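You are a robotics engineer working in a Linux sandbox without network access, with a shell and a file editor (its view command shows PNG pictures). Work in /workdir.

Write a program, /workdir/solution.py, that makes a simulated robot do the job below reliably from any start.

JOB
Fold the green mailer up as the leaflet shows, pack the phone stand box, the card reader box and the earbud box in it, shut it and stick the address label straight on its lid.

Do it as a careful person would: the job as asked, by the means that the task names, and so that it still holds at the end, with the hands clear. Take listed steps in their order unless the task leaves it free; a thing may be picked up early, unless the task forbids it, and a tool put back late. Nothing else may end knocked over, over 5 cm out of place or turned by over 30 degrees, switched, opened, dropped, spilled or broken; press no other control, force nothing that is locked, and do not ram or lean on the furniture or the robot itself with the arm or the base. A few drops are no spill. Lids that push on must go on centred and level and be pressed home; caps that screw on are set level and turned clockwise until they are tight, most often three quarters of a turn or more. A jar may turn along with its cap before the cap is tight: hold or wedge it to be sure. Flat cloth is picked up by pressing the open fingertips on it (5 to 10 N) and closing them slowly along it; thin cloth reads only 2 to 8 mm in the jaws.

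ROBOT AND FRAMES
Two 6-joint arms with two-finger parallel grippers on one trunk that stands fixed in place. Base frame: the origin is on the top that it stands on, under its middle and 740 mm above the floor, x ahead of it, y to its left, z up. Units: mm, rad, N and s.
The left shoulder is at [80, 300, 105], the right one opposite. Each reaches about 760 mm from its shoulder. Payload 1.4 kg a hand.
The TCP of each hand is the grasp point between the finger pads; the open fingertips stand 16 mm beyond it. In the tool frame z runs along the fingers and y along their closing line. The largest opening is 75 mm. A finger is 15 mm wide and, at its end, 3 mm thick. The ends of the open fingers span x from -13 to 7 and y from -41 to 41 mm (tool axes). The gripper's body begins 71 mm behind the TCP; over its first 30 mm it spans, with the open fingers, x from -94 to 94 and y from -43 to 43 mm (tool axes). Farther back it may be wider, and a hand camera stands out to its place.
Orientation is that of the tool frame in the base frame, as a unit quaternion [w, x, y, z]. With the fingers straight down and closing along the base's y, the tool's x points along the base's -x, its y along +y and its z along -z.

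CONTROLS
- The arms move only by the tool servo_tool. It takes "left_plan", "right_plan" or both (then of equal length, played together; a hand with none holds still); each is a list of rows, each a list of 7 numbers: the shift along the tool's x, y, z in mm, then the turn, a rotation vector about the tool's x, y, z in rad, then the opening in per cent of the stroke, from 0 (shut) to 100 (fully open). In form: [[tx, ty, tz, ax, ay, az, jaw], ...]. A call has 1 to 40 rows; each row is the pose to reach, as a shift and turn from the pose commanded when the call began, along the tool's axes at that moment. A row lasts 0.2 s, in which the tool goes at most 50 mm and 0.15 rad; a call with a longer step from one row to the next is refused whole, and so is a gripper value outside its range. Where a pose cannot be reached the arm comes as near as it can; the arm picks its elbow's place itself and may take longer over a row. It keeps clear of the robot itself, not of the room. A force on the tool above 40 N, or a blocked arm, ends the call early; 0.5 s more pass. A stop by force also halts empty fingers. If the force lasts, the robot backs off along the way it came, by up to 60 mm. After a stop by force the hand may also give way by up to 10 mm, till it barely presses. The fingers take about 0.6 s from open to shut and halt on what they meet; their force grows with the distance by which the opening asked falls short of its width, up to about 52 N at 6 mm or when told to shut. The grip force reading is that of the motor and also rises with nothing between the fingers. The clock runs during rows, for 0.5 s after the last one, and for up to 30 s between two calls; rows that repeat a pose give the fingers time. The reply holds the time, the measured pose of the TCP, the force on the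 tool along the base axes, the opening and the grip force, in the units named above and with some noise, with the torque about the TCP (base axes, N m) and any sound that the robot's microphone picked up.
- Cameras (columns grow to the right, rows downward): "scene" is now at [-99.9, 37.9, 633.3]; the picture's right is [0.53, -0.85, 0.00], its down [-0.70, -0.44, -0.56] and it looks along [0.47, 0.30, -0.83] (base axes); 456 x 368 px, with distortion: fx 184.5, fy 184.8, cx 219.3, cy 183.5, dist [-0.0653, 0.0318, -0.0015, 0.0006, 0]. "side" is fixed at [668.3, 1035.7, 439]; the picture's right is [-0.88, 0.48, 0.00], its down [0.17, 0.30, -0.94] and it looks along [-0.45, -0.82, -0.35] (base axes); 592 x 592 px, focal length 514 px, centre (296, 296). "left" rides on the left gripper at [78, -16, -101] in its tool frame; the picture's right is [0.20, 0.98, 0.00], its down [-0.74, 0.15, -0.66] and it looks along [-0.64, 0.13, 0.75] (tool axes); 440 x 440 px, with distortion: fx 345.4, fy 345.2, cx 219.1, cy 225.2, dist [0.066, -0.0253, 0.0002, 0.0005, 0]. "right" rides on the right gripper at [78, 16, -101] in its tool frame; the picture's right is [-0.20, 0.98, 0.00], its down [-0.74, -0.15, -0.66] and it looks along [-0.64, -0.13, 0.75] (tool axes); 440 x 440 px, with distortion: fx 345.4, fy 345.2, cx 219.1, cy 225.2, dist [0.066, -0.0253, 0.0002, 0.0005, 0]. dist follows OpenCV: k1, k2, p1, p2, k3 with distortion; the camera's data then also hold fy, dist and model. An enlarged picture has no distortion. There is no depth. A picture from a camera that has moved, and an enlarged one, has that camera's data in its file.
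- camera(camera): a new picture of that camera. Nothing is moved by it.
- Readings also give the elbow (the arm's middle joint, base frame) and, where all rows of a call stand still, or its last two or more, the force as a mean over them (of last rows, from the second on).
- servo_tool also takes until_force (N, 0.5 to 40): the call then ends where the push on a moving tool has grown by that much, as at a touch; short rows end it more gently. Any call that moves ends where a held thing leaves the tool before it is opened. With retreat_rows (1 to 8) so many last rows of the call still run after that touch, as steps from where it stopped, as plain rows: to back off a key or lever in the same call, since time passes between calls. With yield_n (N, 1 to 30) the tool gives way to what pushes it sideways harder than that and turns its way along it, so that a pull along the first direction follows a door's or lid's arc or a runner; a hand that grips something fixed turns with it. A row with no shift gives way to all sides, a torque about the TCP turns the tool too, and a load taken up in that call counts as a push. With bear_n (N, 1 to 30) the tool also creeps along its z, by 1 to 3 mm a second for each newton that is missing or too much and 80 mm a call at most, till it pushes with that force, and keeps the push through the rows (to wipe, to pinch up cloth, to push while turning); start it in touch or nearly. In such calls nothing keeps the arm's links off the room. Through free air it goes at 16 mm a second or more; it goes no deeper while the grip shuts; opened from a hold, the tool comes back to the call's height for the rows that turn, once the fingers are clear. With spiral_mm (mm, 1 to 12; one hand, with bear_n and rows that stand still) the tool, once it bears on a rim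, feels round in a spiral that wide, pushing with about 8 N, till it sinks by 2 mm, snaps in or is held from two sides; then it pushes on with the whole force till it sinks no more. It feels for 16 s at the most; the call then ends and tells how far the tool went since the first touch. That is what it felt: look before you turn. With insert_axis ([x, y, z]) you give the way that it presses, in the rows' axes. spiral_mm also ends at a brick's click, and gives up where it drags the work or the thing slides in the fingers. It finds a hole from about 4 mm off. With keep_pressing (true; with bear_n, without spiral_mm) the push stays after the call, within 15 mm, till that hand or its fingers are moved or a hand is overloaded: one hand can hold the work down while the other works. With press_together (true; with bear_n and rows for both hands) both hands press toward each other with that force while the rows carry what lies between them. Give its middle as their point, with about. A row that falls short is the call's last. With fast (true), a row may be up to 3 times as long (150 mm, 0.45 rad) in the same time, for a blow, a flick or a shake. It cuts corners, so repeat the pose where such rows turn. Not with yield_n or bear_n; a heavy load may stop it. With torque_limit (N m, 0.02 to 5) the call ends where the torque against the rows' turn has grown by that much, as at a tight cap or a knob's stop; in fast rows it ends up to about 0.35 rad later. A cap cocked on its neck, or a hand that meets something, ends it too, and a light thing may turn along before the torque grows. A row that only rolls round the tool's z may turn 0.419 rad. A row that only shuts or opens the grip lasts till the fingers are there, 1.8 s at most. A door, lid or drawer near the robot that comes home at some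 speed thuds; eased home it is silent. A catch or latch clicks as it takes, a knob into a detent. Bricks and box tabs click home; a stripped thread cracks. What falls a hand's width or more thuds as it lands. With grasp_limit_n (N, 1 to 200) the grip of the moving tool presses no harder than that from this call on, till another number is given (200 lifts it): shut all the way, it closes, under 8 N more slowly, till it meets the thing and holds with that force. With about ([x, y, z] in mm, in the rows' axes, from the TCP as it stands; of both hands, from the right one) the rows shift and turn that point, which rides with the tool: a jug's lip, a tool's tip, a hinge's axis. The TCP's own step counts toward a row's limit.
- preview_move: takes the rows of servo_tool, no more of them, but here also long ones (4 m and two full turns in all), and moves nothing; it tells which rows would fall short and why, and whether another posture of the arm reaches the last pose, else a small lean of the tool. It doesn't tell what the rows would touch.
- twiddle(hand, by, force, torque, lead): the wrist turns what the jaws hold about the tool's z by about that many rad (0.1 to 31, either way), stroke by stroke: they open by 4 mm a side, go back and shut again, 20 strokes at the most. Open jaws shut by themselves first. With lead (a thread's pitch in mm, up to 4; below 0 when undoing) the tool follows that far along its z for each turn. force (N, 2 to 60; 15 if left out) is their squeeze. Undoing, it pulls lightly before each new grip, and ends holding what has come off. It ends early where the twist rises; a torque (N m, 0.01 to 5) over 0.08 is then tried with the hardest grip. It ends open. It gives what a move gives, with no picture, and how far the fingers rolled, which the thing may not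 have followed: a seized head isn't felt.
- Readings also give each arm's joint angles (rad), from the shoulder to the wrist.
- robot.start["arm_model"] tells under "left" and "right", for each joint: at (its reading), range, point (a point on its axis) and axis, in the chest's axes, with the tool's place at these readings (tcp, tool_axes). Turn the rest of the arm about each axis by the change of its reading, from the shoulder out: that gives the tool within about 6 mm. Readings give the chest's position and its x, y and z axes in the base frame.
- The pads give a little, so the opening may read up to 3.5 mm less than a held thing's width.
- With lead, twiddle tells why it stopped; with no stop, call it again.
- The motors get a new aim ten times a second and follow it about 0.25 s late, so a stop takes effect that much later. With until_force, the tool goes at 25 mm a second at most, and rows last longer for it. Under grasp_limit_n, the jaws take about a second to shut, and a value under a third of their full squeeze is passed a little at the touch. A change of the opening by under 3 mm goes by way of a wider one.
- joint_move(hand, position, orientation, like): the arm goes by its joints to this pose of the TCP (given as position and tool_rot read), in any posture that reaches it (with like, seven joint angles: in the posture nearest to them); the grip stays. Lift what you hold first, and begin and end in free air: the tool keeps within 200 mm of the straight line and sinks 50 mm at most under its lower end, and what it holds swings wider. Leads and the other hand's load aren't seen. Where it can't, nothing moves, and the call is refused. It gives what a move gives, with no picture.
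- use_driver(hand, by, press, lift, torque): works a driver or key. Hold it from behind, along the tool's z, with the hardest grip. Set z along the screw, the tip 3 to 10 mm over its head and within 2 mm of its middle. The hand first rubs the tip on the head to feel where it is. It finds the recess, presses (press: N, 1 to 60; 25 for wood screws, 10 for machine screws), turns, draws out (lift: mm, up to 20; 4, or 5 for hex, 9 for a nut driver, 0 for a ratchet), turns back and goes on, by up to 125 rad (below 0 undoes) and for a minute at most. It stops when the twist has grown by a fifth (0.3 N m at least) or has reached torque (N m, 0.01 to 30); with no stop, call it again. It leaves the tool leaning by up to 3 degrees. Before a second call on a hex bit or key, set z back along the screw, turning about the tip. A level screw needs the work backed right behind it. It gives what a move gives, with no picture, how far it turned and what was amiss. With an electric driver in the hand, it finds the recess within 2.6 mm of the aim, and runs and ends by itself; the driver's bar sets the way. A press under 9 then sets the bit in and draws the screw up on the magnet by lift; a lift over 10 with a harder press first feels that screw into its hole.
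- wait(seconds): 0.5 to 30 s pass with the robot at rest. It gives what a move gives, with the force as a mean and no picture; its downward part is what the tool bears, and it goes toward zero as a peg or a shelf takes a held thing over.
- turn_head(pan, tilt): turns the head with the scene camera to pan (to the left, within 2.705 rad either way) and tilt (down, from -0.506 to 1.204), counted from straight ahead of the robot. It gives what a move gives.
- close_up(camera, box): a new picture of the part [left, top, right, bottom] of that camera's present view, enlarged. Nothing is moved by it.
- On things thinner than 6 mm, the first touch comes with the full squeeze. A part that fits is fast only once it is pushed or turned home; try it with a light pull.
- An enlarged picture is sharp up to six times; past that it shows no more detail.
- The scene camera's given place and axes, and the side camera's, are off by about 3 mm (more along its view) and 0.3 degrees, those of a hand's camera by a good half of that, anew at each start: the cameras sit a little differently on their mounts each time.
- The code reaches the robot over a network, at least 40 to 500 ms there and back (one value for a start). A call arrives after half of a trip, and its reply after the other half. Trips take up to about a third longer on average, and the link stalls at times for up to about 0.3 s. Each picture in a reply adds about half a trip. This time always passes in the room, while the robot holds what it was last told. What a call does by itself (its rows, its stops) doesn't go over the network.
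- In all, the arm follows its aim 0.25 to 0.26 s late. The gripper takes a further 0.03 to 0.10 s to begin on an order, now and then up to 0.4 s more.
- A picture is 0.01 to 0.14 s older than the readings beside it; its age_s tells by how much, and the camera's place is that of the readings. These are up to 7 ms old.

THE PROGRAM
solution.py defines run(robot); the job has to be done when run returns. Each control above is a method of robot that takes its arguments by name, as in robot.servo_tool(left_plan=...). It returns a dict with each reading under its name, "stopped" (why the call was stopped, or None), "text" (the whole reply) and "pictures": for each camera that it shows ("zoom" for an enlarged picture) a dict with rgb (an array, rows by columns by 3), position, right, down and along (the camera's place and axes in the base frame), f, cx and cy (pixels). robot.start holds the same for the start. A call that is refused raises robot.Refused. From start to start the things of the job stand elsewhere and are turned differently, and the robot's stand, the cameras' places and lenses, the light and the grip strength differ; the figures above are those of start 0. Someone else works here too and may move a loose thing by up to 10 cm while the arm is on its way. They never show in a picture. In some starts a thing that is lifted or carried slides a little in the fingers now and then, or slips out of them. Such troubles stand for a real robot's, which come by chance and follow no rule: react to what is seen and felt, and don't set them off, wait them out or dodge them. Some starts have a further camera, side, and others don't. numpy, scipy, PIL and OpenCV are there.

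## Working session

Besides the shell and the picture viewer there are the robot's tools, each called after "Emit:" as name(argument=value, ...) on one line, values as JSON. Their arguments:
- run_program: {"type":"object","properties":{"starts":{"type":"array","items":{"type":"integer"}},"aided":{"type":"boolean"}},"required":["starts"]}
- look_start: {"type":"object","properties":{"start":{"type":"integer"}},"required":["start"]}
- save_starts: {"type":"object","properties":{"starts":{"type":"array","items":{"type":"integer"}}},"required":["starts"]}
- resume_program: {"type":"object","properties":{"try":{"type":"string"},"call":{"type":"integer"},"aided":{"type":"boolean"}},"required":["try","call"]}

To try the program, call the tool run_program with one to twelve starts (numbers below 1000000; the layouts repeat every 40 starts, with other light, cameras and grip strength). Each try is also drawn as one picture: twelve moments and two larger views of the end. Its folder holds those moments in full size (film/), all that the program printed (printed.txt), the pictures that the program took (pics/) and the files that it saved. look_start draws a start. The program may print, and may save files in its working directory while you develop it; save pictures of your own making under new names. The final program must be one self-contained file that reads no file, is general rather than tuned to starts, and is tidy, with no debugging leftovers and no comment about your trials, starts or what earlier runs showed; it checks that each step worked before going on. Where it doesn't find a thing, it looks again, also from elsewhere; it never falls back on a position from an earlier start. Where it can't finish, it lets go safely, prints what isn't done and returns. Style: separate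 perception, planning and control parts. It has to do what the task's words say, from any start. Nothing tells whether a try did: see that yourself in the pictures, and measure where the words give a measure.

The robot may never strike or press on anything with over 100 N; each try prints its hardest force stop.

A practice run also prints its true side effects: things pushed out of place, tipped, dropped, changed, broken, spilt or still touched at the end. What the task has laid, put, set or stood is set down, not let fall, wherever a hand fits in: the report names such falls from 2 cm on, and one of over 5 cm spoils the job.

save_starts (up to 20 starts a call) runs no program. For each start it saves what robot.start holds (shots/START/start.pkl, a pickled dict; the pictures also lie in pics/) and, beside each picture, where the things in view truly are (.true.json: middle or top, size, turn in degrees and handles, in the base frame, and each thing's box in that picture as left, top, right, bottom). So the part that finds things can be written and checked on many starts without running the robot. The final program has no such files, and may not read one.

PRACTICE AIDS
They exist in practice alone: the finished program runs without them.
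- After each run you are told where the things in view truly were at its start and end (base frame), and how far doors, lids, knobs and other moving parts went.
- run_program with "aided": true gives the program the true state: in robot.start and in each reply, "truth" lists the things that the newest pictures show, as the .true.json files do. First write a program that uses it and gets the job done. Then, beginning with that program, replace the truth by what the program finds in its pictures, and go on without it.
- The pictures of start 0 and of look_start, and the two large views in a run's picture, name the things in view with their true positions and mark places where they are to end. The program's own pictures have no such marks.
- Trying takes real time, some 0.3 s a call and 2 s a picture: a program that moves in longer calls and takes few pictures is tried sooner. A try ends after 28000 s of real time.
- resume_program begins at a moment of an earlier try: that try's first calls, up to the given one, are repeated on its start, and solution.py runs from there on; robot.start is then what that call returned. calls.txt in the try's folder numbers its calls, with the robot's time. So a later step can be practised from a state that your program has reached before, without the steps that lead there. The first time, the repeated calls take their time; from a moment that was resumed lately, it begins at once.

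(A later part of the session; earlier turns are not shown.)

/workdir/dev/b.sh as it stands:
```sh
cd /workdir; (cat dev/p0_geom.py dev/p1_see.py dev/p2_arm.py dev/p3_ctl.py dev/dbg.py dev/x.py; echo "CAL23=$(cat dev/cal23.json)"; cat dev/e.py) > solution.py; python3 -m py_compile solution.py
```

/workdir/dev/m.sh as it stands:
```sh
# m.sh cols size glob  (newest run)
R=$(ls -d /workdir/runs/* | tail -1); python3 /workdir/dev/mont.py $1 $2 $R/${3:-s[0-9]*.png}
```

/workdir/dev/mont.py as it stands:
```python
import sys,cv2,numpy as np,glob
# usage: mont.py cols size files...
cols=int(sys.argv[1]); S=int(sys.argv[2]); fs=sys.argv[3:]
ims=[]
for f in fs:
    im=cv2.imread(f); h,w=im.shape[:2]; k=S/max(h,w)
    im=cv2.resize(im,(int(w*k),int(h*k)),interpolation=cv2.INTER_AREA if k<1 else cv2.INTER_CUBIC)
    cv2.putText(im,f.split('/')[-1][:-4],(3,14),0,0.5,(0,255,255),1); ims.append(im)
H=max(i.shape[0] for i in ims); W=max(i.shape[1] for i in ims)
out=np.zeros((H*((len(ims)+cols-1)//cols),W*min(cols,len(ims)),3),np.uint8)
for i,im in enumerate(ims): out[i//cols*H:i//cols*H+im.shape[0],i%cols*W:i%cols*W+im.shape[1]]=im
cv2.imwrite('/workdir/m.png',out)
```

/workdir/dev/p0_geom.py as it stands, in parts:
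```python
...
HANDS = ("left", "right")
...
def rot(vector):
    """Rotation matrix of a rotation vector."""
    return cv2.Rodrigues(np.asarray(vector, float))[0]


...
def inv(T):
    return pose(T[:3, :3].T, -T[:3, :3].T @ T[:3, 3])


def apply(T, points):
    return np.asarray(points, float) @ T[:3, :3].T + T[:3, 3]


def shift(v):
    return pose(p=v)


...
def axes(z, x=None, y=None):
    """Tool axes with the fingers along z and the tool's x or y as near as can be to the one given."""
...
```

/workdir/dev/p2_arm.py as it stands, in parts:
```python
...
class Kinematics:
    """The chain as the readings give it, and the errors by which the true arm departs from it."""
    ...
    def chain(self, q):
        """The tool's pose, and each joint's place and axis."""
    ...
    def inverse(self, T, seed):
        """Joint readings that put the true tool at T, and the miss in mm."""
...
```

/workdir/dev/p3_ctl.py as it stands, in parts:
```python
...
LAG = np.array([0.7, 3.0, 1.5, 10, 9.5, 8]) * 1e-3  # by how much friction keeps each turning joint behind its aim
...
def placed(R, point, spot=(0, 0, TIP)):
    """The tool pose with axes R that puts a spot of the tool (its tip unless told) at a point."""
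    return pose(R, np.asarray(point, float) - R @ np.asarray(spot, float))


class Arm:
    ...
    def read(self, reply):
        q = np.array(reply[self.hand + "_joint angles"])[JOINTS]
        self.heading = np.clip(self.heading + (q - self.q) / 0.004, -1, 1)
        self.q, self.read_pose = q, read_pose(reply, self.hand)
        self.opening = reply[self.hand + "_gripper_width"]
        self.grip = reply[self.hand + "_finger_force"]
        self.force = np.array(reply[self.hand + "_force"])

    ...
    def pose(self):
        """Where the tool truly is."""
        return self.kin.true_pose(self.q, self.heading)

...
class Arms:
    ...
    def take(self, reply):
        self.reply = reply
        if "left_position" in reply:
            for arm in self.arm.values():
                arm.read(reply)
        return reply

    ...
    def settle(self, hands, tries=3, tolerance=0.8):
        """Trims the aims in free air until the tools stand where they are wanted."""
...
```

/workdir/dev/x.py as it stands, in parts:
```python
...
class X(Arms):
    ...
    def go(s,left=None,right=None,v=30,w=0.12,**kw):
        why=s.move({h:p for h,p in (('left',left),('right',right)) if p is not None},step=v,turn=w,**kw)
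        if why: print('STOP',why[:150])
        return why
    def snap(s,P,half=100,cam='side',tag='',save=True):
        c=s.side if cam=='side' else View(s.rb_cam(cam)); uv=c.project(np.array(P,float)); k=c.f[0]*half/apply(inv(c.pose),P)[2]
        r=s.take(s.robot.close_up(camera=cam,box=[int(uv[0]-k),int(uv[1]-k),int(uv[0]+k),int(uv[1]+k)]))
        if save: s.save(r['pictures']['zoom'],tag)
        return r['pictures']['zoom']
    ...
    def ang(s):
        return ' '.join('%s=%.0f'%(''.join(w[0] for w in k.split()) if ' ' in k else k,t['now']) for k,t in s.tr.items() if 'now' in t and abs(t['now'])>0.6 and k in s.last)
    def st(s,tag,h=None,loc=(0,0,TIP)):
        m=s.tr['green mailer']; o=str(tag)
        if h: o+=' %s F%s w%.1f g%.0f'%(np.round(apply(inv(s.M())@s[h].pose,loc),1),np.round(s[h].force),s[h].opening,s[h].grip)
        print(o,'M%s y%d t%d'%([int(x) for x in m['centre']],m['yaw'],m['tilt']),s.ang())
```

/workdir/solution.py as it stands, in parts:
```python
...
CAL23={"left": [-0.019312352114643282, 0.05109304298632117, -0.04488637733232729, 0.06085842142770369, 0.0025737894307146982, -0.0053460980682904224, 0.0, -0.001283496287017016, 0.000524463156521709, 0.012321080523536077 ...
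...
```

Emit:
resume_program(try="014_start23", call=19, aided=true)

```text
start 23: the program ran to its end; ended at 82 s after 19 calls; force stops 0; side effects: order is still touched; picture: runs/021_start23/film.png
truly, at the start (base frame, mm): green mailer middle [259.0, 95.0, 2.0], turned 86.0 degrees; phone stand box middle [284.0, -264.0, 9.0], turned 64.0 degrees; green mailer inside top [255.0, 95.0, 3.0], turned 86.0 degrees; card reader box middle [3.0, -109.0, 9.0], turned 95.0 degrees; earbud box middle [328.0, -152.0, 10.0], turned -24.0 degrees; address label middle [266.0, 519.0, 75.0], turned 106.0 degrees; green mailer right front ear middle [360.0, 216.0, 2.0], turned to -0.0 degrees (shut 90.0, open 0.0); green mailer right inner wall middle [272.0, 301.0, 2.0], turned to 0.0 degrees (shut 90.0, open 0.0); green mailer right wall top middle [270.0, 266.0, 2.0], turned to 0.0 degrees (shut 90.0, open 0.0); green mailer right outer wall middle [268.0, 230.0, 2.0], turned to 0.0 degrees (shut 90.0, open 0.0); green mailer front wall middle [352.0, 89.0, 2.0], turned to 0.0 degrees (shut 90.0, open 0.0); green mailer right back ear middle [175.0, 228.0, 2.0], turned to 0.0 degrees (shut 90.0, open 0.0); green mailer left inner wall middle [246.0, -112.0, 2.0], turned to 0.0 degrees (shut 90.0, open 0.0); label feeder middle [230.0, 509.0, 38.0], turned 106.0 degrees; green mailer left front ear middle [343.0, -38.0, 2.0], turned to -0.0 degrees (shut 90.0, open 0.0); green mailer left wall top middle [248.0, -77.0, 2.0], turned to 0.0 degrees (shut 90.0, open 0.0)
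truly, at the end (base frame, mm): green mailer middle [238.0, 95.0, 2.0], turned 91.0 degrees; phone stand box middle [284.0, -264.0, 9.0], turned 64.0 degrees; green mailer inside top [234.0, 94.0, 3.0], turned 91.0 degrees; card reader box middle [3.0, -109.0, 9.0], turned 95.0 degrees; earbud box middle [328.0, -152.0, 10.0], turned -24.0 degrees; address label middle [266.0, 519.0, 75.0], turned 106.0 degrees; green mailer front wall middle [331.0, 97.0, 6.0], turned to 8.2 degrees (shut 90.0, open 0.0); green mailer back wall middle [144.0, 92.0, 2.0], turned to 0.0 degrees (shut 90.0, open 0.0); green mailer left outer wall middle [241.0, -41.0, 2.0], turned to 0.1 degrees (shut 90.0, open 0.0); green mailer right front ear middle [327.0, 224.0, 6.0], turned to 0.1 degrees (shut 90.0, open 0.0); green mailer left back ear middle [148.0, -35.0, 2.0], turned to 0.0 degrees (shut 90.0, open 0.0); green mailer left wall top middle [242.0, -77.0, 2.0], turned to -0.1 degrees (shut 90.0, open 0.0); green mailer left front ear middle [333.0, -31.0, 6.0], turned to 0.1 degrees (shut 90.0, open 0.0); green mailer right outer wall middle [234.0, 231.0, 2.0], turned to 0.0 degrees (shut 90.0, open 0.0); green mailer left inner wall middle [243.0, -112.0, 2.0], turned to -0.0 degrees (shut 90.0, open 0.0); green mailer lid middle [51.0, 90.0, 2.0], turned to -0.0 degrees (shut 90.0, open 0.0)
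truly, parts that move: green mailer right front ear turns from 90 (shut) to 0 (open) degrees: -0 at the start, -0 to 0.1 on the way, 0.1 at the end; green mailer right inner wall turns from 90 (shut) to 0 (open) degrees: 0 at the start, 0 to 0 on the way, -0 at the end; green mailer right wall top turns from 90 (shut) to 0 (open) degrees: 0 at the start, 0 to 0 on the way, -0 at the end; green mailer right outer wall turns from 90 (shut) to 0 (open) degrees: 0 at the start, 0 to 0.4 on the way, 0 at the end; green mailer front wall turns from 90 (shut) to 0 (open) degrees: 0 at the start, 0 to 8.2 on the way, 8.2 at the end; green mailer right back ear turns from 90 (shut) to 0 (open) degrees: 0 at the start, 0 to 0 on the way, 0 at the end; green mailer left inner wall turns from 90 (shut) to 0 (open) degrees: 0 at the start, 0 to 0 on the way, -0 at the end; green mailer left front ear turns from 90 (shut) to 0 (open) degrees: -0 at the start, -0 to 0.1 on the way, 0.1 at the end
sq [58.4 49.2  0.5] F[ 0. -1. 16.] w26.9 g5 M[255, 95, 3] y86 t1 fw=1 bw=-1
40 [78.1 47.1  5.5] F[ 5. -2.  2.] w0.1 g41 M[244, 91, 3] y90 t1 fw=2 bw=-1
rel M[239, 90, 2] y91 t0 fw=5
held [-17.5 -41.8   2.9] F[-0. -4. 10.] w0.0 g37 M[239, 93, 2] y91 t0 fw=5
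in [130.6  47.1  -0.1] F[ 9. -1.  6.] w0.0 g0 M[238, 94, 2] y91 t0 fw=5
45 [101.3  47.6  39.9] F[ 6. -1. -0.] w0.0 g0 M[238, 95, 2] y91 t0 fw=8
```

```bash
cd /workdir; cat > dev/e.py <<'EOF'
def run(robot):
    c=X(robot,CAL23,23); c.snap([350,90,0],60,save=False); M=c.M(); Xa,Ya,Za=M[:3,:3].T
    p=lambda *a: apply(M,a)
    R=axes(-Za-0.04*Xa,y=Xa); li=(0,-39,16)
    for k in range(3):
        M=c.M()
        T=placed(R,p(53.5,50,30),li); c.go(left=(T,75),hold=1); c.settle(['left'])
        c.go(left=placed(R,p(53.5,50,-3),li),v=6,hold=1)
        c.go(left=0,hold=5,grasp_limit_n=8); c.st('sq','left',li)
        for a in [10,20,30,40,50]:
            Ra=rot(-Ya*np.radians(a))@R
            if c.go(left=placed(Ra,p(55,50,-3),(0,-c['left'].opening/2-1.5,16)),w=0.04): break
            print(c.ang(),end=' ')
        c.st(a,'left',(0,c['left'].opening/2,16))
        c.go(left=75,hold=2); c.go(left=placed(Ra,p(40,50,80),li)); c.st('rel')
        if c.tr['front wall']['now']>12: break
    R=axes(-Za-0.2*Xa-0.1*Ya,x=-Xa); e=(7,0,16)
    c.go(left=[(placed(R,p(100,50,90),e),0),placed(R,p(140,50,60),e)])
    Rr=axes([0.0,0.5,-1],x=[-1,0,0])
    c.go(right=(placed(Rr,p(-30,-50,40)),0)); c.go(right=placed(Rr,p(-30,-50,8)),hold=2); c.go(right=placed(Rr,p(-30,-50,-4)),v=4); c.st('held','right'); M=c.M()
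    def at(a,a0=0):
        ov=min(65*np.sin(np.radians(a0))-6,20); a=np.radians(a)
        if a<1.4: return placed(R,p(61.5+65*np.cos(a)-0.2*ov-6*np.cos(a),50,min(65*np.sin(a)-ov,45)),e)
        return placed(R,p(61.5+45*np.cos(a)+1.5*np.sin(a),50,1.5+45*np.sin(a)-1.5*np.cos(a)),e)
    for amax,hold in [(55,0),(70,0),(90,0),(90,15),(110,0),(130,0),(150,0),(175,0),(175,15)]:
        a0=c.tr['front wall']['now']; M=c.M()
        T0=shift(Xa*18)@at(a0,a0); c.go(left=[shift(Za*40)@T0,T0],hold=1)
        c.go(left=at(a0,a0),v=4,hold=1)
        if amax<60: c.st('in','left',e)
        pts=[at(a,a0) for a in np.linspace(a0,amax,9)]
        c.go(left=pts,v=8,hold=2)
        if hold: c.take(robot.wait(seconds=hold))
        c.st(amax,'left',e)
        if c.tr['front wall']['now']<amax-25: break
        back=[at(a,a0) for a in np.linspace(amax,min(amax,75),4)]
        c.go(left=back+[shift(Xa*70-Za*15)@back[-1]],v=15); c.st('  rel'); c.take(robot.wait(seconds=10)); print('  10s',c.ang())
    c.snap(p(60,0,30),140)
EOF
sh dev/b.sh
```

```text
(no output)
```

Emit:
resume_program(try="014_start23", call=19, aided=true)

```text
start 23: the program ran to its end; ended at 131 s after 49 calls; force stops 0; side effects: order is still touched; picture: runs/022_start23/film.png
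truly, at the start (base frame, mm): green mailer middle [259.0, 95.0, 2.0], turned 86.0 degrees; phone stand box middle [284.0, -264.0, 9.0], turned 64.0 degrees; green mailer inside top [255.0, 95.0, 3.0], turned 86.0 degrees; card reader box middle [3.0, -109.0, 9.0], turned 95.0 degrees; earbud box middle [328.0, -152.0, 10.0], turned -24.0 degrees; address label middle [266.0, 519.0, 75.0], turned 106.0 degrees; green mailer right front ear middle [360.0, 216.0, 2.0], turned to -0.0 degrees (shut 90.0, open 0.0); green mailer right inner wall middle [272.0, 301.0, 2.0], turned to 0.0 degrees (shut 90.0, open 0.0); green mailer right wall top middle [270.0, 266.0, 2.0], turned to 0.0 degrees (shut 90.0, open 0.0); green mailer right outer wall middle [268.0, 230.0, 2.0], turned to 0.0 degrees (shut 90.0, open 0.0); green mailer front wall middle [352.0, 89.0, 2.0], turned to 0.0 degrees (shut 90.0, open 0.0); green mailer right back ear middle [175.0, 228.0, 2.0], turned to 0.0 degrees (shut 90.0, open 0.0); green mailer left inner wall middle [246.0, -112.0, 2.0], turned to 0.0 degrees (shut 90.0, open 0.0); label feeder middle [230.0, 509.0, 38.0], turned 106.0 degrees; green mailer left front ear middle [343.0, -38.0, 2.0], turned to -0.0 degrees (shut 90.0, open 0.0); green mailer left wall top middle [248.0, -77.0, 2.0], turned to 0.0 degrees (shut 90.0, open 0.0)
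truly, at the end (base frame, mm): green mailer middle [244.0, 98.0, 2.0], turned 87.0 degrees; phone stand box middle [284.0, -264.0, 9.0], turned 64.0 degrees; green mailer inside top [240.0, 98.0, 3.0], turned 87.0 degrees; card reader box middle [3.0, -109.0, 9.0], turned 95.0 degrees; earbud box middle [328.0, -152.0, 10.0], turned -24.0 degrees; address label middle [266.0, 519.0, 75.0], turned 106.0 degrees; green mailer front wall middle [337.0, 93.0, 9.0], turned to 13.8 degrees (shut 90.0, open 0.0); green mailer back wall middle [150.0, 104.0, 2.0], turned to 0.0 degrees (shut 90.0, open 0.0); green mailer left outer wall middle [236.0, -38.0, 2.0], turned to 0.0 degrees (shut 90.0, open 0.0); green mailer left back ear middle [144.0, -23.0, 2.0], turned to 0.2 degrees (shut 90.0, open 0.0); green mailer right front ear middle [344.0, 220.0, 9.0], turned to 0.0 degrees (shut 90.0, open 0.0); green mailer left wall top middle [234.0, -73.0, 2.0], turned to 0.0 degrees (shut 90.0, open 0.0); green mailer left front ear middle [328.0, -35.0, 9.0], turned to -0.0 degrees (shut 90.0, open 0.0); green mailer right outer wall middle [253.0, 234.0, 2.0], turned to 0.0 degrees (shut 90.0, open 0.0); green mailer left inner wall middle [232.0, -109.0, 2.0], turned to 0.0 degrees (shut 90.0, open 0.0); green mailer lid middle [58.0, 110.0, 2.0], turned to -0.0 degrees (shut 90.0, open 0.0)
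truly, parts that move: green mailer right front ear turns from 90 (shut) to 0 (open) degrees: -0 at the start, -0 to -0 on the way, 0 at the end; green mailer right inner wall turns from 90 (shut) to 0 (open) degrees: 0 at the start, 0 to 0 on the way, -0 at the end; green mailer right wall top turns from 90 (shut) to 0 (open) degrees: 0 at the start, -0.1 to 0 on the way, -0.1 at the end; green mailer right outer wall turns from 90 (shut) to 0 (open) degrees: 0 at the start, 0 to 0.4 on the way, 0 at the end; green mailer front wall turns from 90 (shut) to 0 (open) degrees: 0 at the start, 0 to 28.7 on the way, 13.8 at the end; green mailer right back ear turns from 90 (shut) to 0 (open) degrees: 0 at the start, 0 to 0 on the way, 0 at the end; green mailer left inner wall turns from 90 (shut) to 0 (open) degrees: 0 at the start, 0 to 0 on the way, 0 at the end; green mailer left front ear turns from 90 (shut) to 0 (open) degrees: -0 at the start, -0 to -0 on the way, -0 at the end
sq [51.  49.4  1.2] F[-1.  1. 14.] w68.5 g6 M[258, 95, 2] y86 t0 fw=6
fw=17 fw=28 fw=7 fw=7 fw=7 50 [56.9 48.7  6.1] F[1. 1. 4.] w0.0 g19 M[262, 96, 2] y86 t0 fw=7
rel M[255, 94, 2] y86 t0 fw=7
sq [51.2 49.   1.1] F[-1. -1. 14.] w68.5 g6 M[256, 95, 2] y86 t0 fw=7
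fw=10 fw=9 fw=9 fw=9 fw=9 50 [57.3 46.7  6. ] F[-0.  0.  6.] w0.0 g0 M[259, 96, 2] y85 t0 fw=9
rel M[249, 94, 2] y86 t0 fw=9
sq [50.  49.8  1.4] F[ 1. -2. 15.] w68.3 g9 M[250, 94, 2] y86 t0 fw=9
fw=20 fw=29 fw=10 fw=10 fw=10 50 [56.4 48.8  5.7] F[ 1. -2.  4.] w0.0 g5 M[255, 95, 2] y86 t0 fw=10
rel M[246, 93, 2] y86 t0 fw=10
held [-28.2 -48.8   2.7] F[ 0. -4. 12.] w0.1 g41 M[245, 97, 2] y86 t0 fw=10
in [121.6  50.1   3.7] F[ 8. -2.  1.] w0.0 g23 M[245, 97, 2] y86 t0 fw=9
55 [95.9 47.7 43.5] F[ 7. -2.  0.] w0.0 g23 M[244, 98, 2] y87 t0 fw=14
```

```bash
cd /workdir
tail -8 runs/022_start23/calls.txt | cut -c1-150; cat > dev/e.py <<'EOF'
def run(robot):
    c=X(robot,CAL23,23); c.snap([350,90,0],60,save=False); M=c.M(); Xa,Ya,Za=M[:3,:3].T
    p=lambda *a: apply(M,a)
    c.go(left=shift(Za*40)@c['left'].aim,right=shift(Za*60-Ya*60)@c['right'].aim)
    Rl=axes(-Za-0.5*Ya+0.2*Xa,x=-Xa)
    c.go(left=(placed(Rl,p(-25,70,70)),0)); c.go(left=placed(Rl,p(-25,70,10)),hold=1); c.go(left=placed(Rl,p(-25,70,-5)),v=4); c.st('held','left'); M=c.M()
    R=axes(-Za-0.6*Xa+0.6*Ya,x=-Xa+Za); e=(7,0,16)
    q,miss=c['right'].kin.inverse(placed(R,p(130,-50,8),e),c['right'].q); print(q,miss)
    c.go(right=[(placed(R,p(100,-50,90),e),0),placed(R,p(150,-50,60),e)])
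    def at(a,r=52):
        a=np.radians(a); return placed(R,p(61.5+r*np.cos(a)+1.5*np.sin(a),-50,max(10,1.5+r*np.sin(a)-1.5*np.cos(a))),e)
    for amax,hold in [(55,0),(70,0),(90,0),(90,15),(110,0),(130,0),(150,0),(175,0),(175,15)]:
        a0=c.tr['front wall']['now']; M=c.M()
        T0=at(a0-10,80); c.go(right=[shift(Za*40)@T0,T0],hold=1)
        c.go(right=at(a0-10,57),v=4,hold=1)
        if amax<60: c.st('in','right',e); c.snap(p(100,-50,20),80)
        pts=[at(a) for a in np.linspace(a0,amax,9)]
        c.go(right=pts,v=8,hold=2)
        if hold: c.take(robot.wait(seconds=hold))
        c.st(amax,'right',e)
        if c.tr['front wall']['now']<amax-25: break
        back=[at(a) for a in np.linspace(amax,max(a0,amax*0.4),6)]
        c.go(right=back+[shift(Xa*50)@back[-1]],v=15); c.st('  rel'); c.take(robot.wait(seconds=10)); print('  10s',c.ang())
    c.snap(p(60,0,30),140)
EOF
sh dev/b.sh
```

```text
61 118.5 s servo_tool
62 121.8 s servo_tool
63 123.2 s servo_tool
64 124.5 s servo_tool
65 125.9 s servo_tool
66 127.8 s servo_tool
67 130.6 s servo_tool
68 130.7 s close_up
```

Emit:
resume_program(try="022_start23", call=67, aided=true)

```text
start 23: the program ran to its end; ended at 226 s after 28 calls; force stops 0; side effects: order is still touched; order front is still touched; picture: runs/023_start23/film.png
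truly, at the start (base frame, mm): green mailer middle [259.0, 95.0, 2.0], turned 86.0 degrees; phone stand box middle [284.0, -264.0, 9.0], turned 64.0 degrees; green mailer inside top [255.0, 95.0, 3.0], turned 86.0 degrees; card reader box middle [3.0, -109.0, 9.0], turned 95.0 degrees; earbud box middle [328.0, -152.0, 10.0], turned -24.0 degrees; address label middle [266.0, 519.0, 75.0], turned 106.0 degrees; green mailer right front ear middle [360.0, 216.0, 2.0], turned to -0.0 degrees (shut 90.0, open 0.0); green mailer right inner wall middle [272.0, 301.0, 2.0], turned to 0.0 degrees (shut 90.0, open 0.0); green mailer right wall top middle [270.0, 266.0, 2.0], turned to 0.0 degrees (shut 90.0, open 0.0); green mailer right outer wall middle [268.0, 230.0, 2.0], turned to 0.0 degrees (shut 90.0, open 0.0); green mailer front wall middle [352.0, 89.0, 2.0], turned to 0.0 degrees (shut 90.0, open 0.0); green mailer right back ear middle [175.0, 228.0, 2.0], turned to 0.0 degrees (shut 90.0, open 0.0); green mailer left inner wall middle [246.0, -112.0, 2.0], turned to 0.0 degrees (shut 90.0, open 0.0); label feeder middle [230.0, 509.0, 38.0], turned 106.0 degrees; green mailer left front ear middle [343.0, -38.0, 2.0], turned to -0.0 degrees (shut 90.0, open 0.0); green mailer left wall top middle [248.0, -77.0, 2.0], turned to 0.0 degrees (shut 90.0, open 0.0)
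truly, at the end (base frame, mm): green mailer middle [231.0, 77.0, 2.0], turned 79.0 degrees; phone stand box middle [284.0, -264.0, 9.0], turned 64.0 degrees; green mailer inside top [227.0, 78.0, 3.0], turned 79.0 degrees; card reader box middle [3.0, -109.0, 9.0], turned 95.0 degrees; earbud box middle [328.0, -152.0, 10.0], turned -24.0 degrees; address label middle [266.0, 519.0, 75.0], turned 106.0 degrees; green mailer front wall middle [305.0, 63.0, 31.0], turned to 64.4 degrees (shut 90.0, open 0.0); green mailer right outer wall middle [257.0, 211.0, 2.0], turned to 0.0 degrees (shut 90.0, open 0.0); green mailer left front ear middle [280.0, -62.0, 30.0], turned to -0.0 degrees (shut 90.0, open 0.0); green mailer right back ear middle [165.0, 220.0, 2.0], turned to 0.1 degrees (shut 90.0, open 0.0); green mailer right wall top middle [264.0, 246.0, 2.0], turned to -0.0 degrees (shut 90.0, open 0.0); green mailer back wall middle [139.0, 96.0, 2.0], turned to 0.0 degrees (shut 90.0, open 0.0); green mailer right front ear middle [329.0, 188.0, 30.0], turned to -0.0 degrees (shut 90.0, open 0.0); green mailer right inner wall middle [271.0, 281.0, 2.0], turned to -0.0 degrees (shut 90.0, open 0.0); green mailer left outer wall middle [205.0, -56.0, 2.0], turned to 0.0 degrees (shut 90.0, open 0.0); green mailer left wall top middle [198.0, -91.0, 2.0], turned to -0.0 degrees (shut 90.0, open 0.0)
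truly, parts that move: green mailer right front ear turns from 90 (shut) to 0 (open) degrees: -0 at the start, -0 to -0 on the way, -0 at the end; green mailer right inner wall turns from 90 (shut) to 0 (open) degrees: 0 at the start, 0 to 0 on the way, -0 at the end; green mailer right wall top turns from 90 (shut) to 0 (open) degrees: 0 at the start, -0.1 to 0 on the way, -0 at the end; green mailer right outer wall turns from 90 (shut) to 0 (open) degrees: 0 at the start, 0 to 0.1 on the way, 0 at the end; green mailer front wall turns from 90 (shut) to 0 (open) degrees: 0 at the start, 0 to 65 on the way, 64.4 at the end; green mailer right back ear turns from 90 (shut) to 0 (open) degrees: 0 at the start, 0 to 0.1 on the way, 0.1 at the end; green mailer left inner wall turns from 90 (shut) to 0 (open) degrees: 0 at the start, 0 to 0 on the way, -0 at the end; green mailer left front ear turns from 90 (shut) to 0 (open) degrees: -0 at the start, -0 to -0 on the way, -0 at the end
held [-26.7  67.2   5. ] F[-0. 10. 22.] w0.0 g42 M[246, 87, 2] y87 t0 
[0.47 1.12 0.8  1.46 0.87 0.75] 0.0208945937563446
in [127.8 -52.6   6.9] F[10.  1.  0.] w0.1 g40 M[246, 86, 2] y87 t0 fw=15
55 [108.3 -52.   31.4] F[14. -2. -2.] w0.1 g41 M[244, 84, 2] y86 t0 fw=37
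  rel M[244, 84, 2] y86 t0 fw=17
  10s fw=17
70 [ 97.2 -51.9  37.8] F[11. -3.  1.] w0.1 g40 M[242, 82, 2] y85 t0 fw=50
  rel M[242, 82, 2] y85 t0 fw=23
  10s fw=23
90 [ 80.6 -47.9  42.9] F[ 4. -5. -3.] w0.1 g40 M[238, 80, 2] y82 t0 fw=65
  rel M[237, 79, 2] y82 t0 fw=32
  10s fw=32
90 [ 81.6 -45.7  43.3] F[ 2. -4. -2.] w0.1 g41 M[231, 77, 2] y79 t0 fw=64
```

```bash
cd /workdir
tail -3 runs/023_start23/calls.txt | cut -c1-150; cat > dev/e.py <<'EOF'
def run(robot):
    c=X(robot,CAL23,23); c.snap([350,90,0],60,save=False); M=c.M(); Xa,Ya,Za=M[:3,:3].T
    p=lambda *a: apply(M,a)
    c.go(right=shift(Xa*50)@c['right'].aim); c.st('rel after 15s hold')
    c.go(left=shift(Za*40)@c['left'].aim); M=c.M(); Xa,Ya,Za=M[:3,:3].T
    Rl=axes(-Za-0.3*Ya+0.25*Xa,x=-Xa)
    c.go(left=(placed(Rl,p(-40,40,50)),70)); c.go(left=placed(Rl,p(-40,40,25)),hold=1); c.go(left=placed(Rl,p(-40,40,2)),v=4); c.st('held','left'); M=c.M()
    R=axes(-Za-0.5*Xa+0.4*Ya,x=-Xa+Za); e=(7,0,16); Y=-20
    def at(a,r=55):
        a=np.radians(a); return placed(R,p(61.5+r*np.cos(a)+1.5*np.sin(a),Y,max(8,1.5+r*np.sin(a)-1.5*np.cos(a))),e)
    for amax,hold in [(90,0),(110,0),(130,0),(130,15),(150,0),(175,0),(175,15)]:
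        a0=c.tr['front wall']['now']; M=c.M()
        T0=at(a0-25); c.go(right=[shift(Xa*30)@T0,T0],hold=1)
        off=np.zeros(3); a=a0-25
        for b in list(np.arange(a0,amax,25))+[amax]*3:
            c.go(right=[shift(off)@at(x) for x in np.linspace(a,b,4)[1:]],v=10); a=b; M=c.M()
            off=np.clip(off+0.7*(at(b)[:3,3]-c['right'].pose[:3,3]),-30,30)
        if hold: c.take(robot.wait(seconds=hold))
        c.st((amax,off),'right',e)
        if c.tr['front wall']['now']<amax-25: break
        back=[at(a) for a in np.linspace(amax,amax*0.4,6)]
        c.go(right=back+[shift(Xa*30)@back[-1]],v=15); c.st('  rel'); c.take(robot.wait(seconds=10)); print('  10s',c.ang())
    c.snap(p(60,0,30),140)
EOF
sh dev/b.sh
```

```text
93 210.5 s servo_tool
94 226.1 s wait
95 226.2 s close_up
```

Emit:
resume_program(try="023_start23", call=94, aided=true)

```text
start 23: the program ran to its end; ended at 243 s after 15 calls; force stops 1, the hardest at 58 N; side effects: order is still touched; picture: runs/024_start23/film.png
truly, at the start (base frame, mm): green mailer middle [259.0, 95.0, 2.0], turned 86.0 degrees; phone stand box middle [284.0, -264.0, 9.0], turned 64.0 degrees; green mailer inside top [255.0, 95.0, 3.0], turned 86.0 degrees; card reader box middle [3.0, -109.0, 9.0], turned 95.0 degrees; earbud box middle [328.0, -152.0, 10.0], turned -24.0 degrees; address label middle [266.0, 519.0, 75.0], turned 106.0 degrees; green mailer right front ear middle [360.0, 216.0, 2.0], turned to -0.0 degrees (shut 90.0, open 0.0); green mailer right inner wall middle [272.0, 301.0, 2.0], turned to 0.0 degrees (shut 90.0, open 0.0); green mailer right wall top middle [270.0, 266.0, 2.0], turned to 0.0 degrees (shut 90.0, open 0.0); green mailer right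 outer wall middle [268.0, 230.0, 2.0], turned to 0.0 degrees (shut 90.0, open 0.0); green mailer front wall middle [352.0, 89.0, 2.0], turned to 0.0 degrees (shut 90.0, open 0.0); green mailer right back ear middle [175.0, 228.0, 2.0], turned to 0.0 degrees (shut 90.0, open 0.0); green mailer left inner wall middle [246.0, -112.0, 2.0], turned to 0.0 degrees (shut 90.0, open 0.0); label feeder middle [230.0, 509.0, 38.0], turned 106.0 degrees; green mailer left front ear middle [343.0, -38.0, 2.0], turned to -0.0 degrees (shut 90.0, open 0.0); green mailer left wall top middle [248.0, -77.0, 2.0], turned to 0.0 degrees (shut 90.0, open 0.0)
truly, at the end (base frame, mm): green mailer middle [213.0, 74.0, 2.0], turned 69.0 degrees; phone stand box middle [284.0, -264.0, 9.0], turned 64.0 degrees; green mailer inside top [209.0, 75.0, 3.0], turned 69.0 degrees; card reader box middle [3.0, -109.0, 9.0], turned 95.0 degrees; earbud box middle [328.0, -152.0, 10.0], turned -24.0 degrees; address label middle [266.0, 519.0, 75.0], turned 106.0 degrees; green mailer front wall middle [295.0, 43.0, 20.0], turned to 34.9 degrees (shut 90.0, open 0.0); green mailer right outer wall middle [261.0, 201.0, 2.0], turned to 0.8 degrees (shut 90.0, open 0.0); green mailer right back ear middle [171.0, 226.0, 2.0], turned to 1.4 degrees (shut 90.0, open 0.0); green mailer back wall middle [125.0, 107.0, 2.0], turned to 0.0 degrees (shut 90.0, open 0.0); green mailer left front ear middle [250.0, -76.0, 19.0], turned to -0.0 degrees (shut 90.0, open 0.0); green mailer right wall top middle [273.0, 235.0, 2.0], turned to -0.0 degrees (shut 90.0, open 0.0); green mailer right front ear middle [339.0, 163.0, 19.0], turned to -0.0 degrees (shut 90.0, open 0.0); green mailer left outer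 wall middle [165.0, -53.0, 2.0], turned to 0.3 degrees (shut 90.0, open 0.0); green mailer right inner wall middle [286.0, 268.0, 3.0], turned to -0.0 degrees (shut 90.0, open 0.0); green mailer right lid wing middle [79.0, 249.0, 2.0], turned to 1.2 degrees (shut 90.0, open 0.0)
truly, parts that move: green mailer right front ear turns from 90 (shut) to 0 (open) degrees: -0 at the start, -0 to -0 on the way, -0 at the end; green mailer right inner wall turns from 90 (shut) to 0 (open) degrees: 0 at the start, 0 to 0 on the way, -0 at the end; green mailer right wall top turns from 90 (shut) to 0 (open) degrees: 0 at the start, 0 to 0 on the way, -0 at the end; green mailer right outer wall turns from 90 (shut) to 0 (open) degrees: 0 at the start, 0 to 1.6 on the way, 0.8 at the end; green mailer front wall turns from 90 (shut) to 0 (open) degrees: 0 at the start, 0 to 64.7 on the way, 34.9 at the end; green mailer right back ear turns from 90 (shut) to 0 (open) degrees: 0 at the start, 0 to 1.4 on the way, 1.4 at the end; green mailer left inner wall turns from 90 (shut) to 0 (open) degrees: 0 at the start, 0 to 0 on the way, -0 at the end; green mailer left front ear turns from 90 (shut) to 0 (open) degrees: -0 at the start, -0 to -0 on the way, -0 at the end
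rel after 15s hold M[231, 78, 2] y79 t0 fw=35
STOP stopped in row 3 (left hand): the force on the tool passed its limit at 58 N (the readings are from after the stop); the commanded pose is now the mea
held [-44.8  56.   15.4] F[-1.  2. 18.] w69.6 g0 M[232, 79, 2] y79 t0 fw=35
(90, array([ 5.46, -3.26, -7.96])) [ 60.5 -21.9  57.8] F[-7. -2.  0.] w0.1 g41 M[213, 74, 2] y69 t0 fw=35 row=1 rbe=1 rlw=1
```

```bash
cd /workdir
cat > dev/t9.py <<'EOF'
for f in ('p0_geom','p1_see','p2_arm','p3_ctl','dbg'): exec(open(f'/workdir/dev/{f}.py').read())
L,KD=pickle.load(open('/workdir/runs/020_start23/fric.pkl','rb'))
for hi,h in enumerate(HANDS):
    K=Kinematics.__new__(Kinematics); K.__dict__=KD[h]; A=[];B=[]
    for kind,d in L:
        if kind not in('wait','hold','small'): continue
        qa,_,q,F=d[h]; T,pl,tu=K.chain(q)
        J=np.vstack([np.cross(tu,T[:3,3]-pl).T/1000,tu.T])
        if np.linalg.cond(J)>60: continue
        A.append(np.linalg.inv(J.T)[:3]*(qa-q)); B.append(F)
    A=np.vstack(A);B=np.concatenate(B); x=np.linalg.lstsq(A,B,rcond=None)[0]; print(h,len(B),x,np.std(B-A@x),np.std(B))
EOF
python3 dev/t9.py
cat > dev/e.py <<'EOF'
def run(robot):
    c=X(robot,CAL23,23); M=c.M(); Xa,Ya,Za=M[:3,:3].T; L=c['left']
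    p=lambda *a: apply(M,a)
    fw=lambda: c.tr['front wall']['now']
    c.go(left=placed(axes(-Za,y=Xa),p(60,50,100)))
    c.snap([350,90,0],60,save=False)
    def tool(roll,w,x,z): return placed(rot(-Ya*np.radians(roll))@axes(-Za,y=Xa),p(x,50,z),(0,-w/2,16))
    for k in range(4):
        M=c.M(); a0=np.radians(fw()); edge=61.5+65*np.cos(a0)+1.5*np.sin(a0); x=max(edge+4-75,52); w=min(75,edge+8-x); r0=-2 if k==0 else 0
        c.go(left=[(tool(r0,w,x,85),w),tool(r0,w,x,15)],hold=1); c.settle(['left'])
        c.go(left=tool(r0,w,x,-7),v=6,hold=1)
        c.go(left=0,hold=5,grasp_limit_n=15); c.st('sq','left',(0,-L.opening/2,16))
        for i in range(4):
            if L.opening>w-12: break
            w=L.opening; c.go(left=tool(r0,w,x+3,-7),v=5,hold=2); c.st(' follow','left',(0,-L.opening/2,16))
        if L.opening<8: break
        for a in [10,20,30,40,50,58]:
            if c.go(left=tool(a,L.opening,x+3,-7),w=0.05): break
            print('%.0f/w%.0f'%(fw(),L.opening),end=' ')
        c.st(a,'left',(0,-L.opening/2,16))
        c.go(left=(shift(Za*12)@L.aim,min(75,L.opening+12)),hold=1); c.go(left=shift(Za*60-Xa*40)@L.aim); c.st('rel')
    for amax in [90,110,130,150]:
        M=c.M(); a0=fw()
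        def grip(a,r=30): 
            Ra=rot(-Ya*np.radians(a-90)); return placed(Ra@axes(-Za,y=Xa),p(61.5,50,0)+Ra@Za*r)
        if amax>90:
            c.go(left=[(grip(max(a0,75),85),50),grip(max(a0,75),31)],v=15); c.go(left=0,hold=2,grasp_limit_n=200)
        else: c.go(left=(grip(90,10),6),v=5); c.go(left=grip(90,31),v=5);  c.go(left=0,hold=2,grasp_limit_n=200)
        c.go(left=[grip(a,28) for a in np.linspace(max(a0,75) if amax>90 else 90,amax,5)],w=0.06,hold=1); c.st(amax,'left')
        c.go(left=[grip(a,30) for a in np.linspace(amax,max(75,amax-35),3)],w=0.06); c.go(left=50,hold=1); c.go(left=grip(max(75,amax-35),85)); c.st('  rel')
    c.snap(p(60,0,30),140)
EOF
sh dev/b.sh
```

```text
left 672 [-14.81 -95.19 -31.27  -1.89   1.89  -4.69] 2.1287961290478905 2.3374354230881815
right 672 [ -21.82 -111.25    9.81   -0.26   -4.7    -1.01] 2.221059880287508 2.416534305950428
```

Emit:
run_program(starts=[23], aided=true)

```text
start 23: the program ran to its end; ended at 152 s after 84 calls; force stops 0; side effects: none; picture: runs/025_start23/film.png
truly, at the start (base frame, mm): green mailer middle [259.0, 95.0, 2.0], turned 86.0 degrees; phone stand box middle [284.0, -264.0, 9.0], turned 64.0 degrees; green mailer inside top [255.0, 95.0, 3.0], turned 86.0 degrees; card reader box middle [3.0, -109.0, 9.0], turned 95.0 degrees; earbud box middle [328.0, -152.0, 10.0], turned -24.0 degrees; address label middle [266.0, 519.0, 75.0], turned 106.0 degrees; green mailer right front ear middle [360.0, 216.0, 2.0], turned to -0.0 degrees (shut 90.0, open 0.0); green mailer right inner wall middle [272.0, 301.0, 2.0], turned to 0.0 degrees (shut 90.0, open 0.0); green mailer right wall top middle [270.0, 266.0, 2.0], turned to 0.0 degrees (shut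 90.0, open 0.0); green mailer right outer wall middle [268.0, 230.0, 2.0], turned to 0.0 degrees (shut 90.0, open 0.0); green mailer front wall middle [352.0, 89.0, 2.0], turned to 0.0 degrees (shut 90.0, open 0.0); green mailer right back ear middle [175.0, 228.0, 2.0], turned to 0.0 degrees (shut 90.0, open 0.0); green mailer left inner wall middle [246.0, -112.0, 2.0], turned to 0.0 degrees (shut 90.0, open 0.0); label feeder middle [230.0, 509.0, 38.0], turned 106.0 degrees; green mailer left front ear middle [343.0, -38.0, 2.0], turned to -0.0 degrees (shut 90.0, open 0.0); green mailer left wall top middle [248.0, -77.0, 2.0], turned to 0.0 degrees (shut 90.0, open 0.0)
truly, at the end (base frame, mm): green mailer middle [276.0, 109.0, 2.0], turned 84.0 degrees; phone stand box middle [284.0, -264.0, 9.0], turned 64.0 degrees; green mailer inside top [272.0, 109.0, 3.0], turned 84.0 degrees; card reader box middle [3.0, -109.0, 9.0], turned 95.0 degrees; earbud box middle [333.0, -153.0, 10.0], turned -25.0 degrees; address label middle [266.0, 519.0, 75.0], turned 106.0 degrees; green mailer front wall middle [369.0, 99.0, 5.0], turned to 6.9 degrees (shut 90.0, open 0.0); green mailer right outer wall middle [291.0, 244.0, 2.0], turned to 0.1 degrees (shut 90.0, open 0.0); green mailer right front ear middle [382.0, 226.0, 5.0], turned to 0.0 degrees (shut 90.0, open 0.0); green mailer right wall top middle [295.0, 280.0, 2.0], turned to -0.0 degrees (shut 90.0, open 0.0); green mailer back wall middle [182.0, 119.0, 2.0], turned to -0.0 degrees (shut 90.0, open 0.0); green mailer right back ear middle [198.0, 246.0, 2.0], turned to 0.0 degrees (shut 90.0, open 0.0); green mailer right inner wall middle [299.0, 315.0, 2.0], turned to -0.0 degrees (shut 90.0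, open 0.0); green mailer left outer wall middle [261.0, -26.0, 2.0], turned to 0.0 degrees (shut 90.0, open 0.0); green mailer left front ear middle [354.0, -28.0, 5.0], turned to -0.0 degrees (shut 90.0, open 0.0); green mailer left back ear middle [170.0, -7.0, 2.0], turned to 0.2 degrees (shut 90.0, open 0.0)
truly, parts that move: green mailer right front ear turns from 90 (shut) to 0 (open) degrees: -0 at the start, -0 to -0 on the way, 0 at the end; green mailer right inner wall turns from 90 (shut) to 0 (open) degrees: 0 at the start, -0.1 to 0 on the way, -0 at the end; green mailer right wall top turns from 90 (shut) to 0 (open) degrees: 0 at the start, -0.1 to 0 on the way, -0 at the end; green mailer right outer wall turns from 90 (shut) to 0 (open) degrees: 0 at the start, 0 to 0.8 on the way, 0.1 at the end; green mailer front wall turns from 90 (shut) to 0 (open) degrees: 0 at the start, 0 to 26.7 on the way, 6.9 at the end; green mailer right back ear turns from 90 (shut) to 0 (open) degrees: 0 at the start, 0 to 0 on the way, 0 at the end; green mailer left inner wall turns from 90 (shut) to 0 (open) degrees: 0 at the start, 0 to 0 on the way, 0 at the end; green mailer left front ear turns from 90 (shut) to 0 (open) degrees: -0 at the start, -0 to -0 on the way, -0 at the end
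sq [54.9 50.4  0.3] F[ 2. -2. 20.] w69.9 g14 M[259, 95, 2] y86 t0 
14/w70 5/w55 5/w30 5/w0 5/w0 5/w0 58 [54.9 46.5  3. ] F[2. 0. 6.] w0.1 g20 M[267, 98, 2] y84 t0 fw=5
rel M[263, 100, 2] y85 t0 fw=5
sq [53.3 51.5  0.6] F[ 3. -3. 21.] w70.9 g12 M[263, 100, 2] y85 t0 fw=5
16/w70 27/w67 5/w43 6/w14 6/w0 6/w0 58 [55.7 47.2  2.9] F[2. 1. 5.] w0.0 g17 M[271, 102, 2] y84 t0 fw=6
rel M[267, 102, 2] y85 t0 fw=6
sq [53.8 50.7  0.3] F[-2.  0. 20.] w70.0 g15 M[267, 102, 2] y85 t0 fw=6
18/w70 9/w61 9/w36 9/w10 9/w0 9/w0 58 [55.8 46.   2.8] F[-0.  1.  7.] w0.0 g26 M[275, 105, 2] y84 t0 fw=9
rel M[271, 105, 2] y84 t0 fw=9
sq [53.7 50.4  0.4] F[ 2. -4. 21.] w70.2 g10 M[272, 106, 2] y84 t0 row=1 fw=9
20/w69 6/w49 6/w24 7/w0 7/w0 7/w0 58 [55.7 45.9  2.4] F[2. 1. 6.] w0.1 g17 M[280, 108, 2] y83 t0 fw=7
rel M[276, 109, 2] y84 t0 fw=7
90 [60.6 47.8 27.9] F[ 1. -2.  2.] w0.1 g42 M[276, 109, 2] y84 t0 fw=7
  rel M[276, 109, 2] y84 t0 fw=7
110 [52.  49.8 26. ] F[ 3. -3.  0.] w0.0 g41 M[276, 109, 2] y84 t0 fw=7
  rel M[276, 109, 2] y84 t0 fw=7
130 [43.2 49.5 20.3] F[ 3. -4. -0.] w0.0 g42 M[276, 109, 2] y84 t0 fw=7
  rel M[276, 109, 2] y84 t0 fw=7
150 [37.3 49.7 12.4] F[1. 0. 3.] w0.0 g42 M[276, 109, 2] y84 t0 fw=7
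  rel M[276, 109, 2] y84 t0 fw=7
```

```bash
cd /workdir; cat > dev/e.py <<'EOF'
def run(robot):
    c=X(robot,CAL23,23); c.snap([350,90,0],60,save=False); M=c.M(); Xa,Ya,Za=M[:3,:3].T; L=c['left']
    p=lambda *a: apply(M,a)
    fw=lambda: c.tr['front wall']['now']
    def tool(roll,w,x,z): return placed(rot(-Ya*np.radians(roll))@axes(-Za,y=Xa),p(x,50,z),(0,-w/2,16))
    x=56;w=75
    c.go(left=[(tool(0,w,x,85),w),tool(0,w,x,15)],hold=1); c.settle(['left'])
    c.go(left=tool(-2,w,x,-5),v=6,hold=1)
    c.go(left=0,hold=5,grasp_limit_n=8); c.st('sq','left',(0,-L.opening/2,16))
    for a in [0,7,14,19,24,29,34,40]:
        c.go(left=tool(a,L.opening,x+1,-5),w=0.05); c.st(a,'left',(0,L.opening/2,16))
        c.snap(apply(L.pose,(0,L.opening/2,12)),30,tag=str(a))
EOF
sh dev/b.sh
```

```text
(no output)
```

Emit:
resume_program(try="014_start23", call=19, aided=true)

```text
start 23: the program ran to its end; ended at 63 s after 24 calls; force stops 0; side effects: order is still touched; order front is still touched; picture: runs/026_start23/film.png
truly, at the start (base frame, mm): green mailer middle [259.0, 95.0, 2.0], turned 86.0 degrees; phone stand box middle [284.0, -264.0, 9.0], turned 64.0 degrees; green mailer inside top [255.0, 95.0, 3.0], turned 86.0 degrees; card reader box middle [3.0, -109.0, 9.0], turned 95.0 degrees; earbud box middle [328.0, -152.0, 10.0], turned -24.0 degrees; address label middle [266.0, 519.0, 75.0], turned 106.0 degrees; green mailer right front ear middle [360.0, 216.0, 2.0], turned to -0.0 degrees (shut 90.0, open 0.0); green mailer right inner wall middle [272.0, 301.0, 2.0], turned to 0.0 degrees (shut 90.0, open 0.0); green mailer right wall top middle [270.0, 266.0, 2.0], turned to 0.0 degrees (shut 90.0, open 0.0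); green mailer right outer wall middle [268.0, 230.0, 2.0], turned to 0.0 degrees (shut 90.0, open 0.0); green mailer front wall middle [352.0, 89.0, 2.0], turned to 0.0 degrees (shut 90.0, open 0.0); green mailer right back ear middle [175.0, 228.0, 2.0], turned to 0.0 degrees (shut 90.0, open 0.0); green mailer left inner wall middle [246.0, -112.0, 2.0], turned to 0.0 degrees (shut 90.0, open 0.0); label feeder middle [230.0, 509.0, 38.0], turned 106.0 degrees; green mailer left front ear middle [343.0, -38.0, 2.0], turned to -0.0 degrees (shut 90.0, open 0.0); green mailer left wall top middle [248.0, -77.0, 2.0], turned to 0.0 degrees (shut 90.0, open 0.0)
truly, at the end (base frame, mm): green mailer middle [266.0, 96.0, 2.0], turned 85.0 degrees; phone stand box middle [284.0, -264.0, 9.0], turned 64.0 degrees; green mailer inside top [262.0, 97.0, 3.0], turned 85.0 degrees; card reader box middle [3.0, -109.0, 9.0], turned 95.0 degrees; earbud box middle [329.0, -152.0, 10.0], turned -24.0 degrees; address label middle [266.0, 519.0, 75.0], turned 106.0 degrees; green mailer front wall middle [359.0, 88.0, 6.0], turned to 7.5 degrees (shut 90.0, open 0.0); green mailer right front ear middle [369.0, 215.0, 6.0], turned to 0.0 degrees (shut 90.0, open 0.0); green mailer right outer wall middle [278.0, 232.0, 2.0], turned to 0.1 degrees (shut 90.0, open 0.0); green mailer right wall top middle [281.0, 267.0, 2.0], turned to -0.0 degrees (shut 90.0, open 0.0); green mailer back wall middle [172.0, 105.0, 2.0], turned to -0.0 degrees (shut 90.0, open 0.0); green mailer right back ear middle [185.0, 232.0, 2.0], turned to 0.0 degrees (shut 90.0, open 0.0); green mailer right inner wall middle [285.0, 302.0, 2.0], turned to -0.0 degrees (shut 90.0, open 0.0); green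 mailer left front ear middle [346.0, -39.0, 6.0], turned to -0.0 degrees (shut 90.0, open 0.0); green mailer left outer wall middle [253.0, -39.0, 2.0], turned to 0.1 degrees (shut 90.0, open 0.0); green mailer left wall top middle [250.0, -75.0, 2.0], turned to -0.0 degrees (shut 90.0, open 0.0)
truly, parts that move: green mailer right front ear turns from 90 (shut) to 0 (open) degrees: -0 at the start, -0 to -0 on the way, 0 at the end; green mailer right inner wall turns from 90 (shut) to 0 (open) degrees: 0 at the start, -0.1 to 0 on the way, -0 at the end; green mailer right wall top turns from 90 (shut) to 0 (open) degrees: 0 at the start, -0.1 to 0 on the way, -0 at the end; green mailer right outer wall turns from 90 (shut) to 0 (open) degrees: 0 at the start, 0 to 0.7 on the way, 0.1 at the end; green mailer front wall turns from 90 (shut) to 0 (open) degrees: 0 at the start, 0 to 9.6 on the way, 7.5 at the end; green mailer right back ear turns from 90 (shut) to 0 (open) degrees: 0 at the start, 0 to 0 on the way, 0 at the end; green mailer left inner wall turns from 90 (shut) to 0 (open) degrees: 0 at the start, 0 to 0 on the way, 0 at the end; green mailer left front ear turns from 90 (shut) to 0 (open) degrees: -0 at the start, -0 to -0 on the way, -0 at the end
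sq [55.  49.2  0.4] F[-3.  1. 16.] w70.3 g6 M[258, 95, 2] y86 t0 fw=6
0 [124.   51.7   0.4] F[ 3. -2. 16.] w70.2 g5 M[258, 95, 2] y86 t0 fw=8
7 [123.6  51.3  10.2] F[ 1. -3. 21.] w65.5 g6 M[257, 95, 2] y86 t0 fw=10 row=1
14 [120.4  51.3  18.2] F[-3. -3. 23.] w64.4 g0 M[257, 95, 2] y86 t0 fw=8 row=1
19 [101.5  51.6  17.8] F[-6. -2. 21.] w45.2 g0 M[260, 95, 2] y86 t0 fw=8
24 [83.3 51.  16. ] F[-6. -3. 17.] w27.1 g0 M[264, 95, 2] y86 t0 fw=8
29 [60.7 50.   5.7] F[ 2. -2.  4.] w0.2 g6 M[269, 96, 2] y85 t0 fw=8
34 [57.1 47.3  4.5] F[ 4. -2.  2.] w0.2 g6 M[267, 96, 2] y85 t0 fw=8
40 [57.1 47.   4.7] F[ 4. -1.  3.] w0.2 g6 M[266, 96, 2] y85 t0 fw=8
```

```bash
cd /workdir; sh dev/m.sh 4 330
```

```text
(no output)
```

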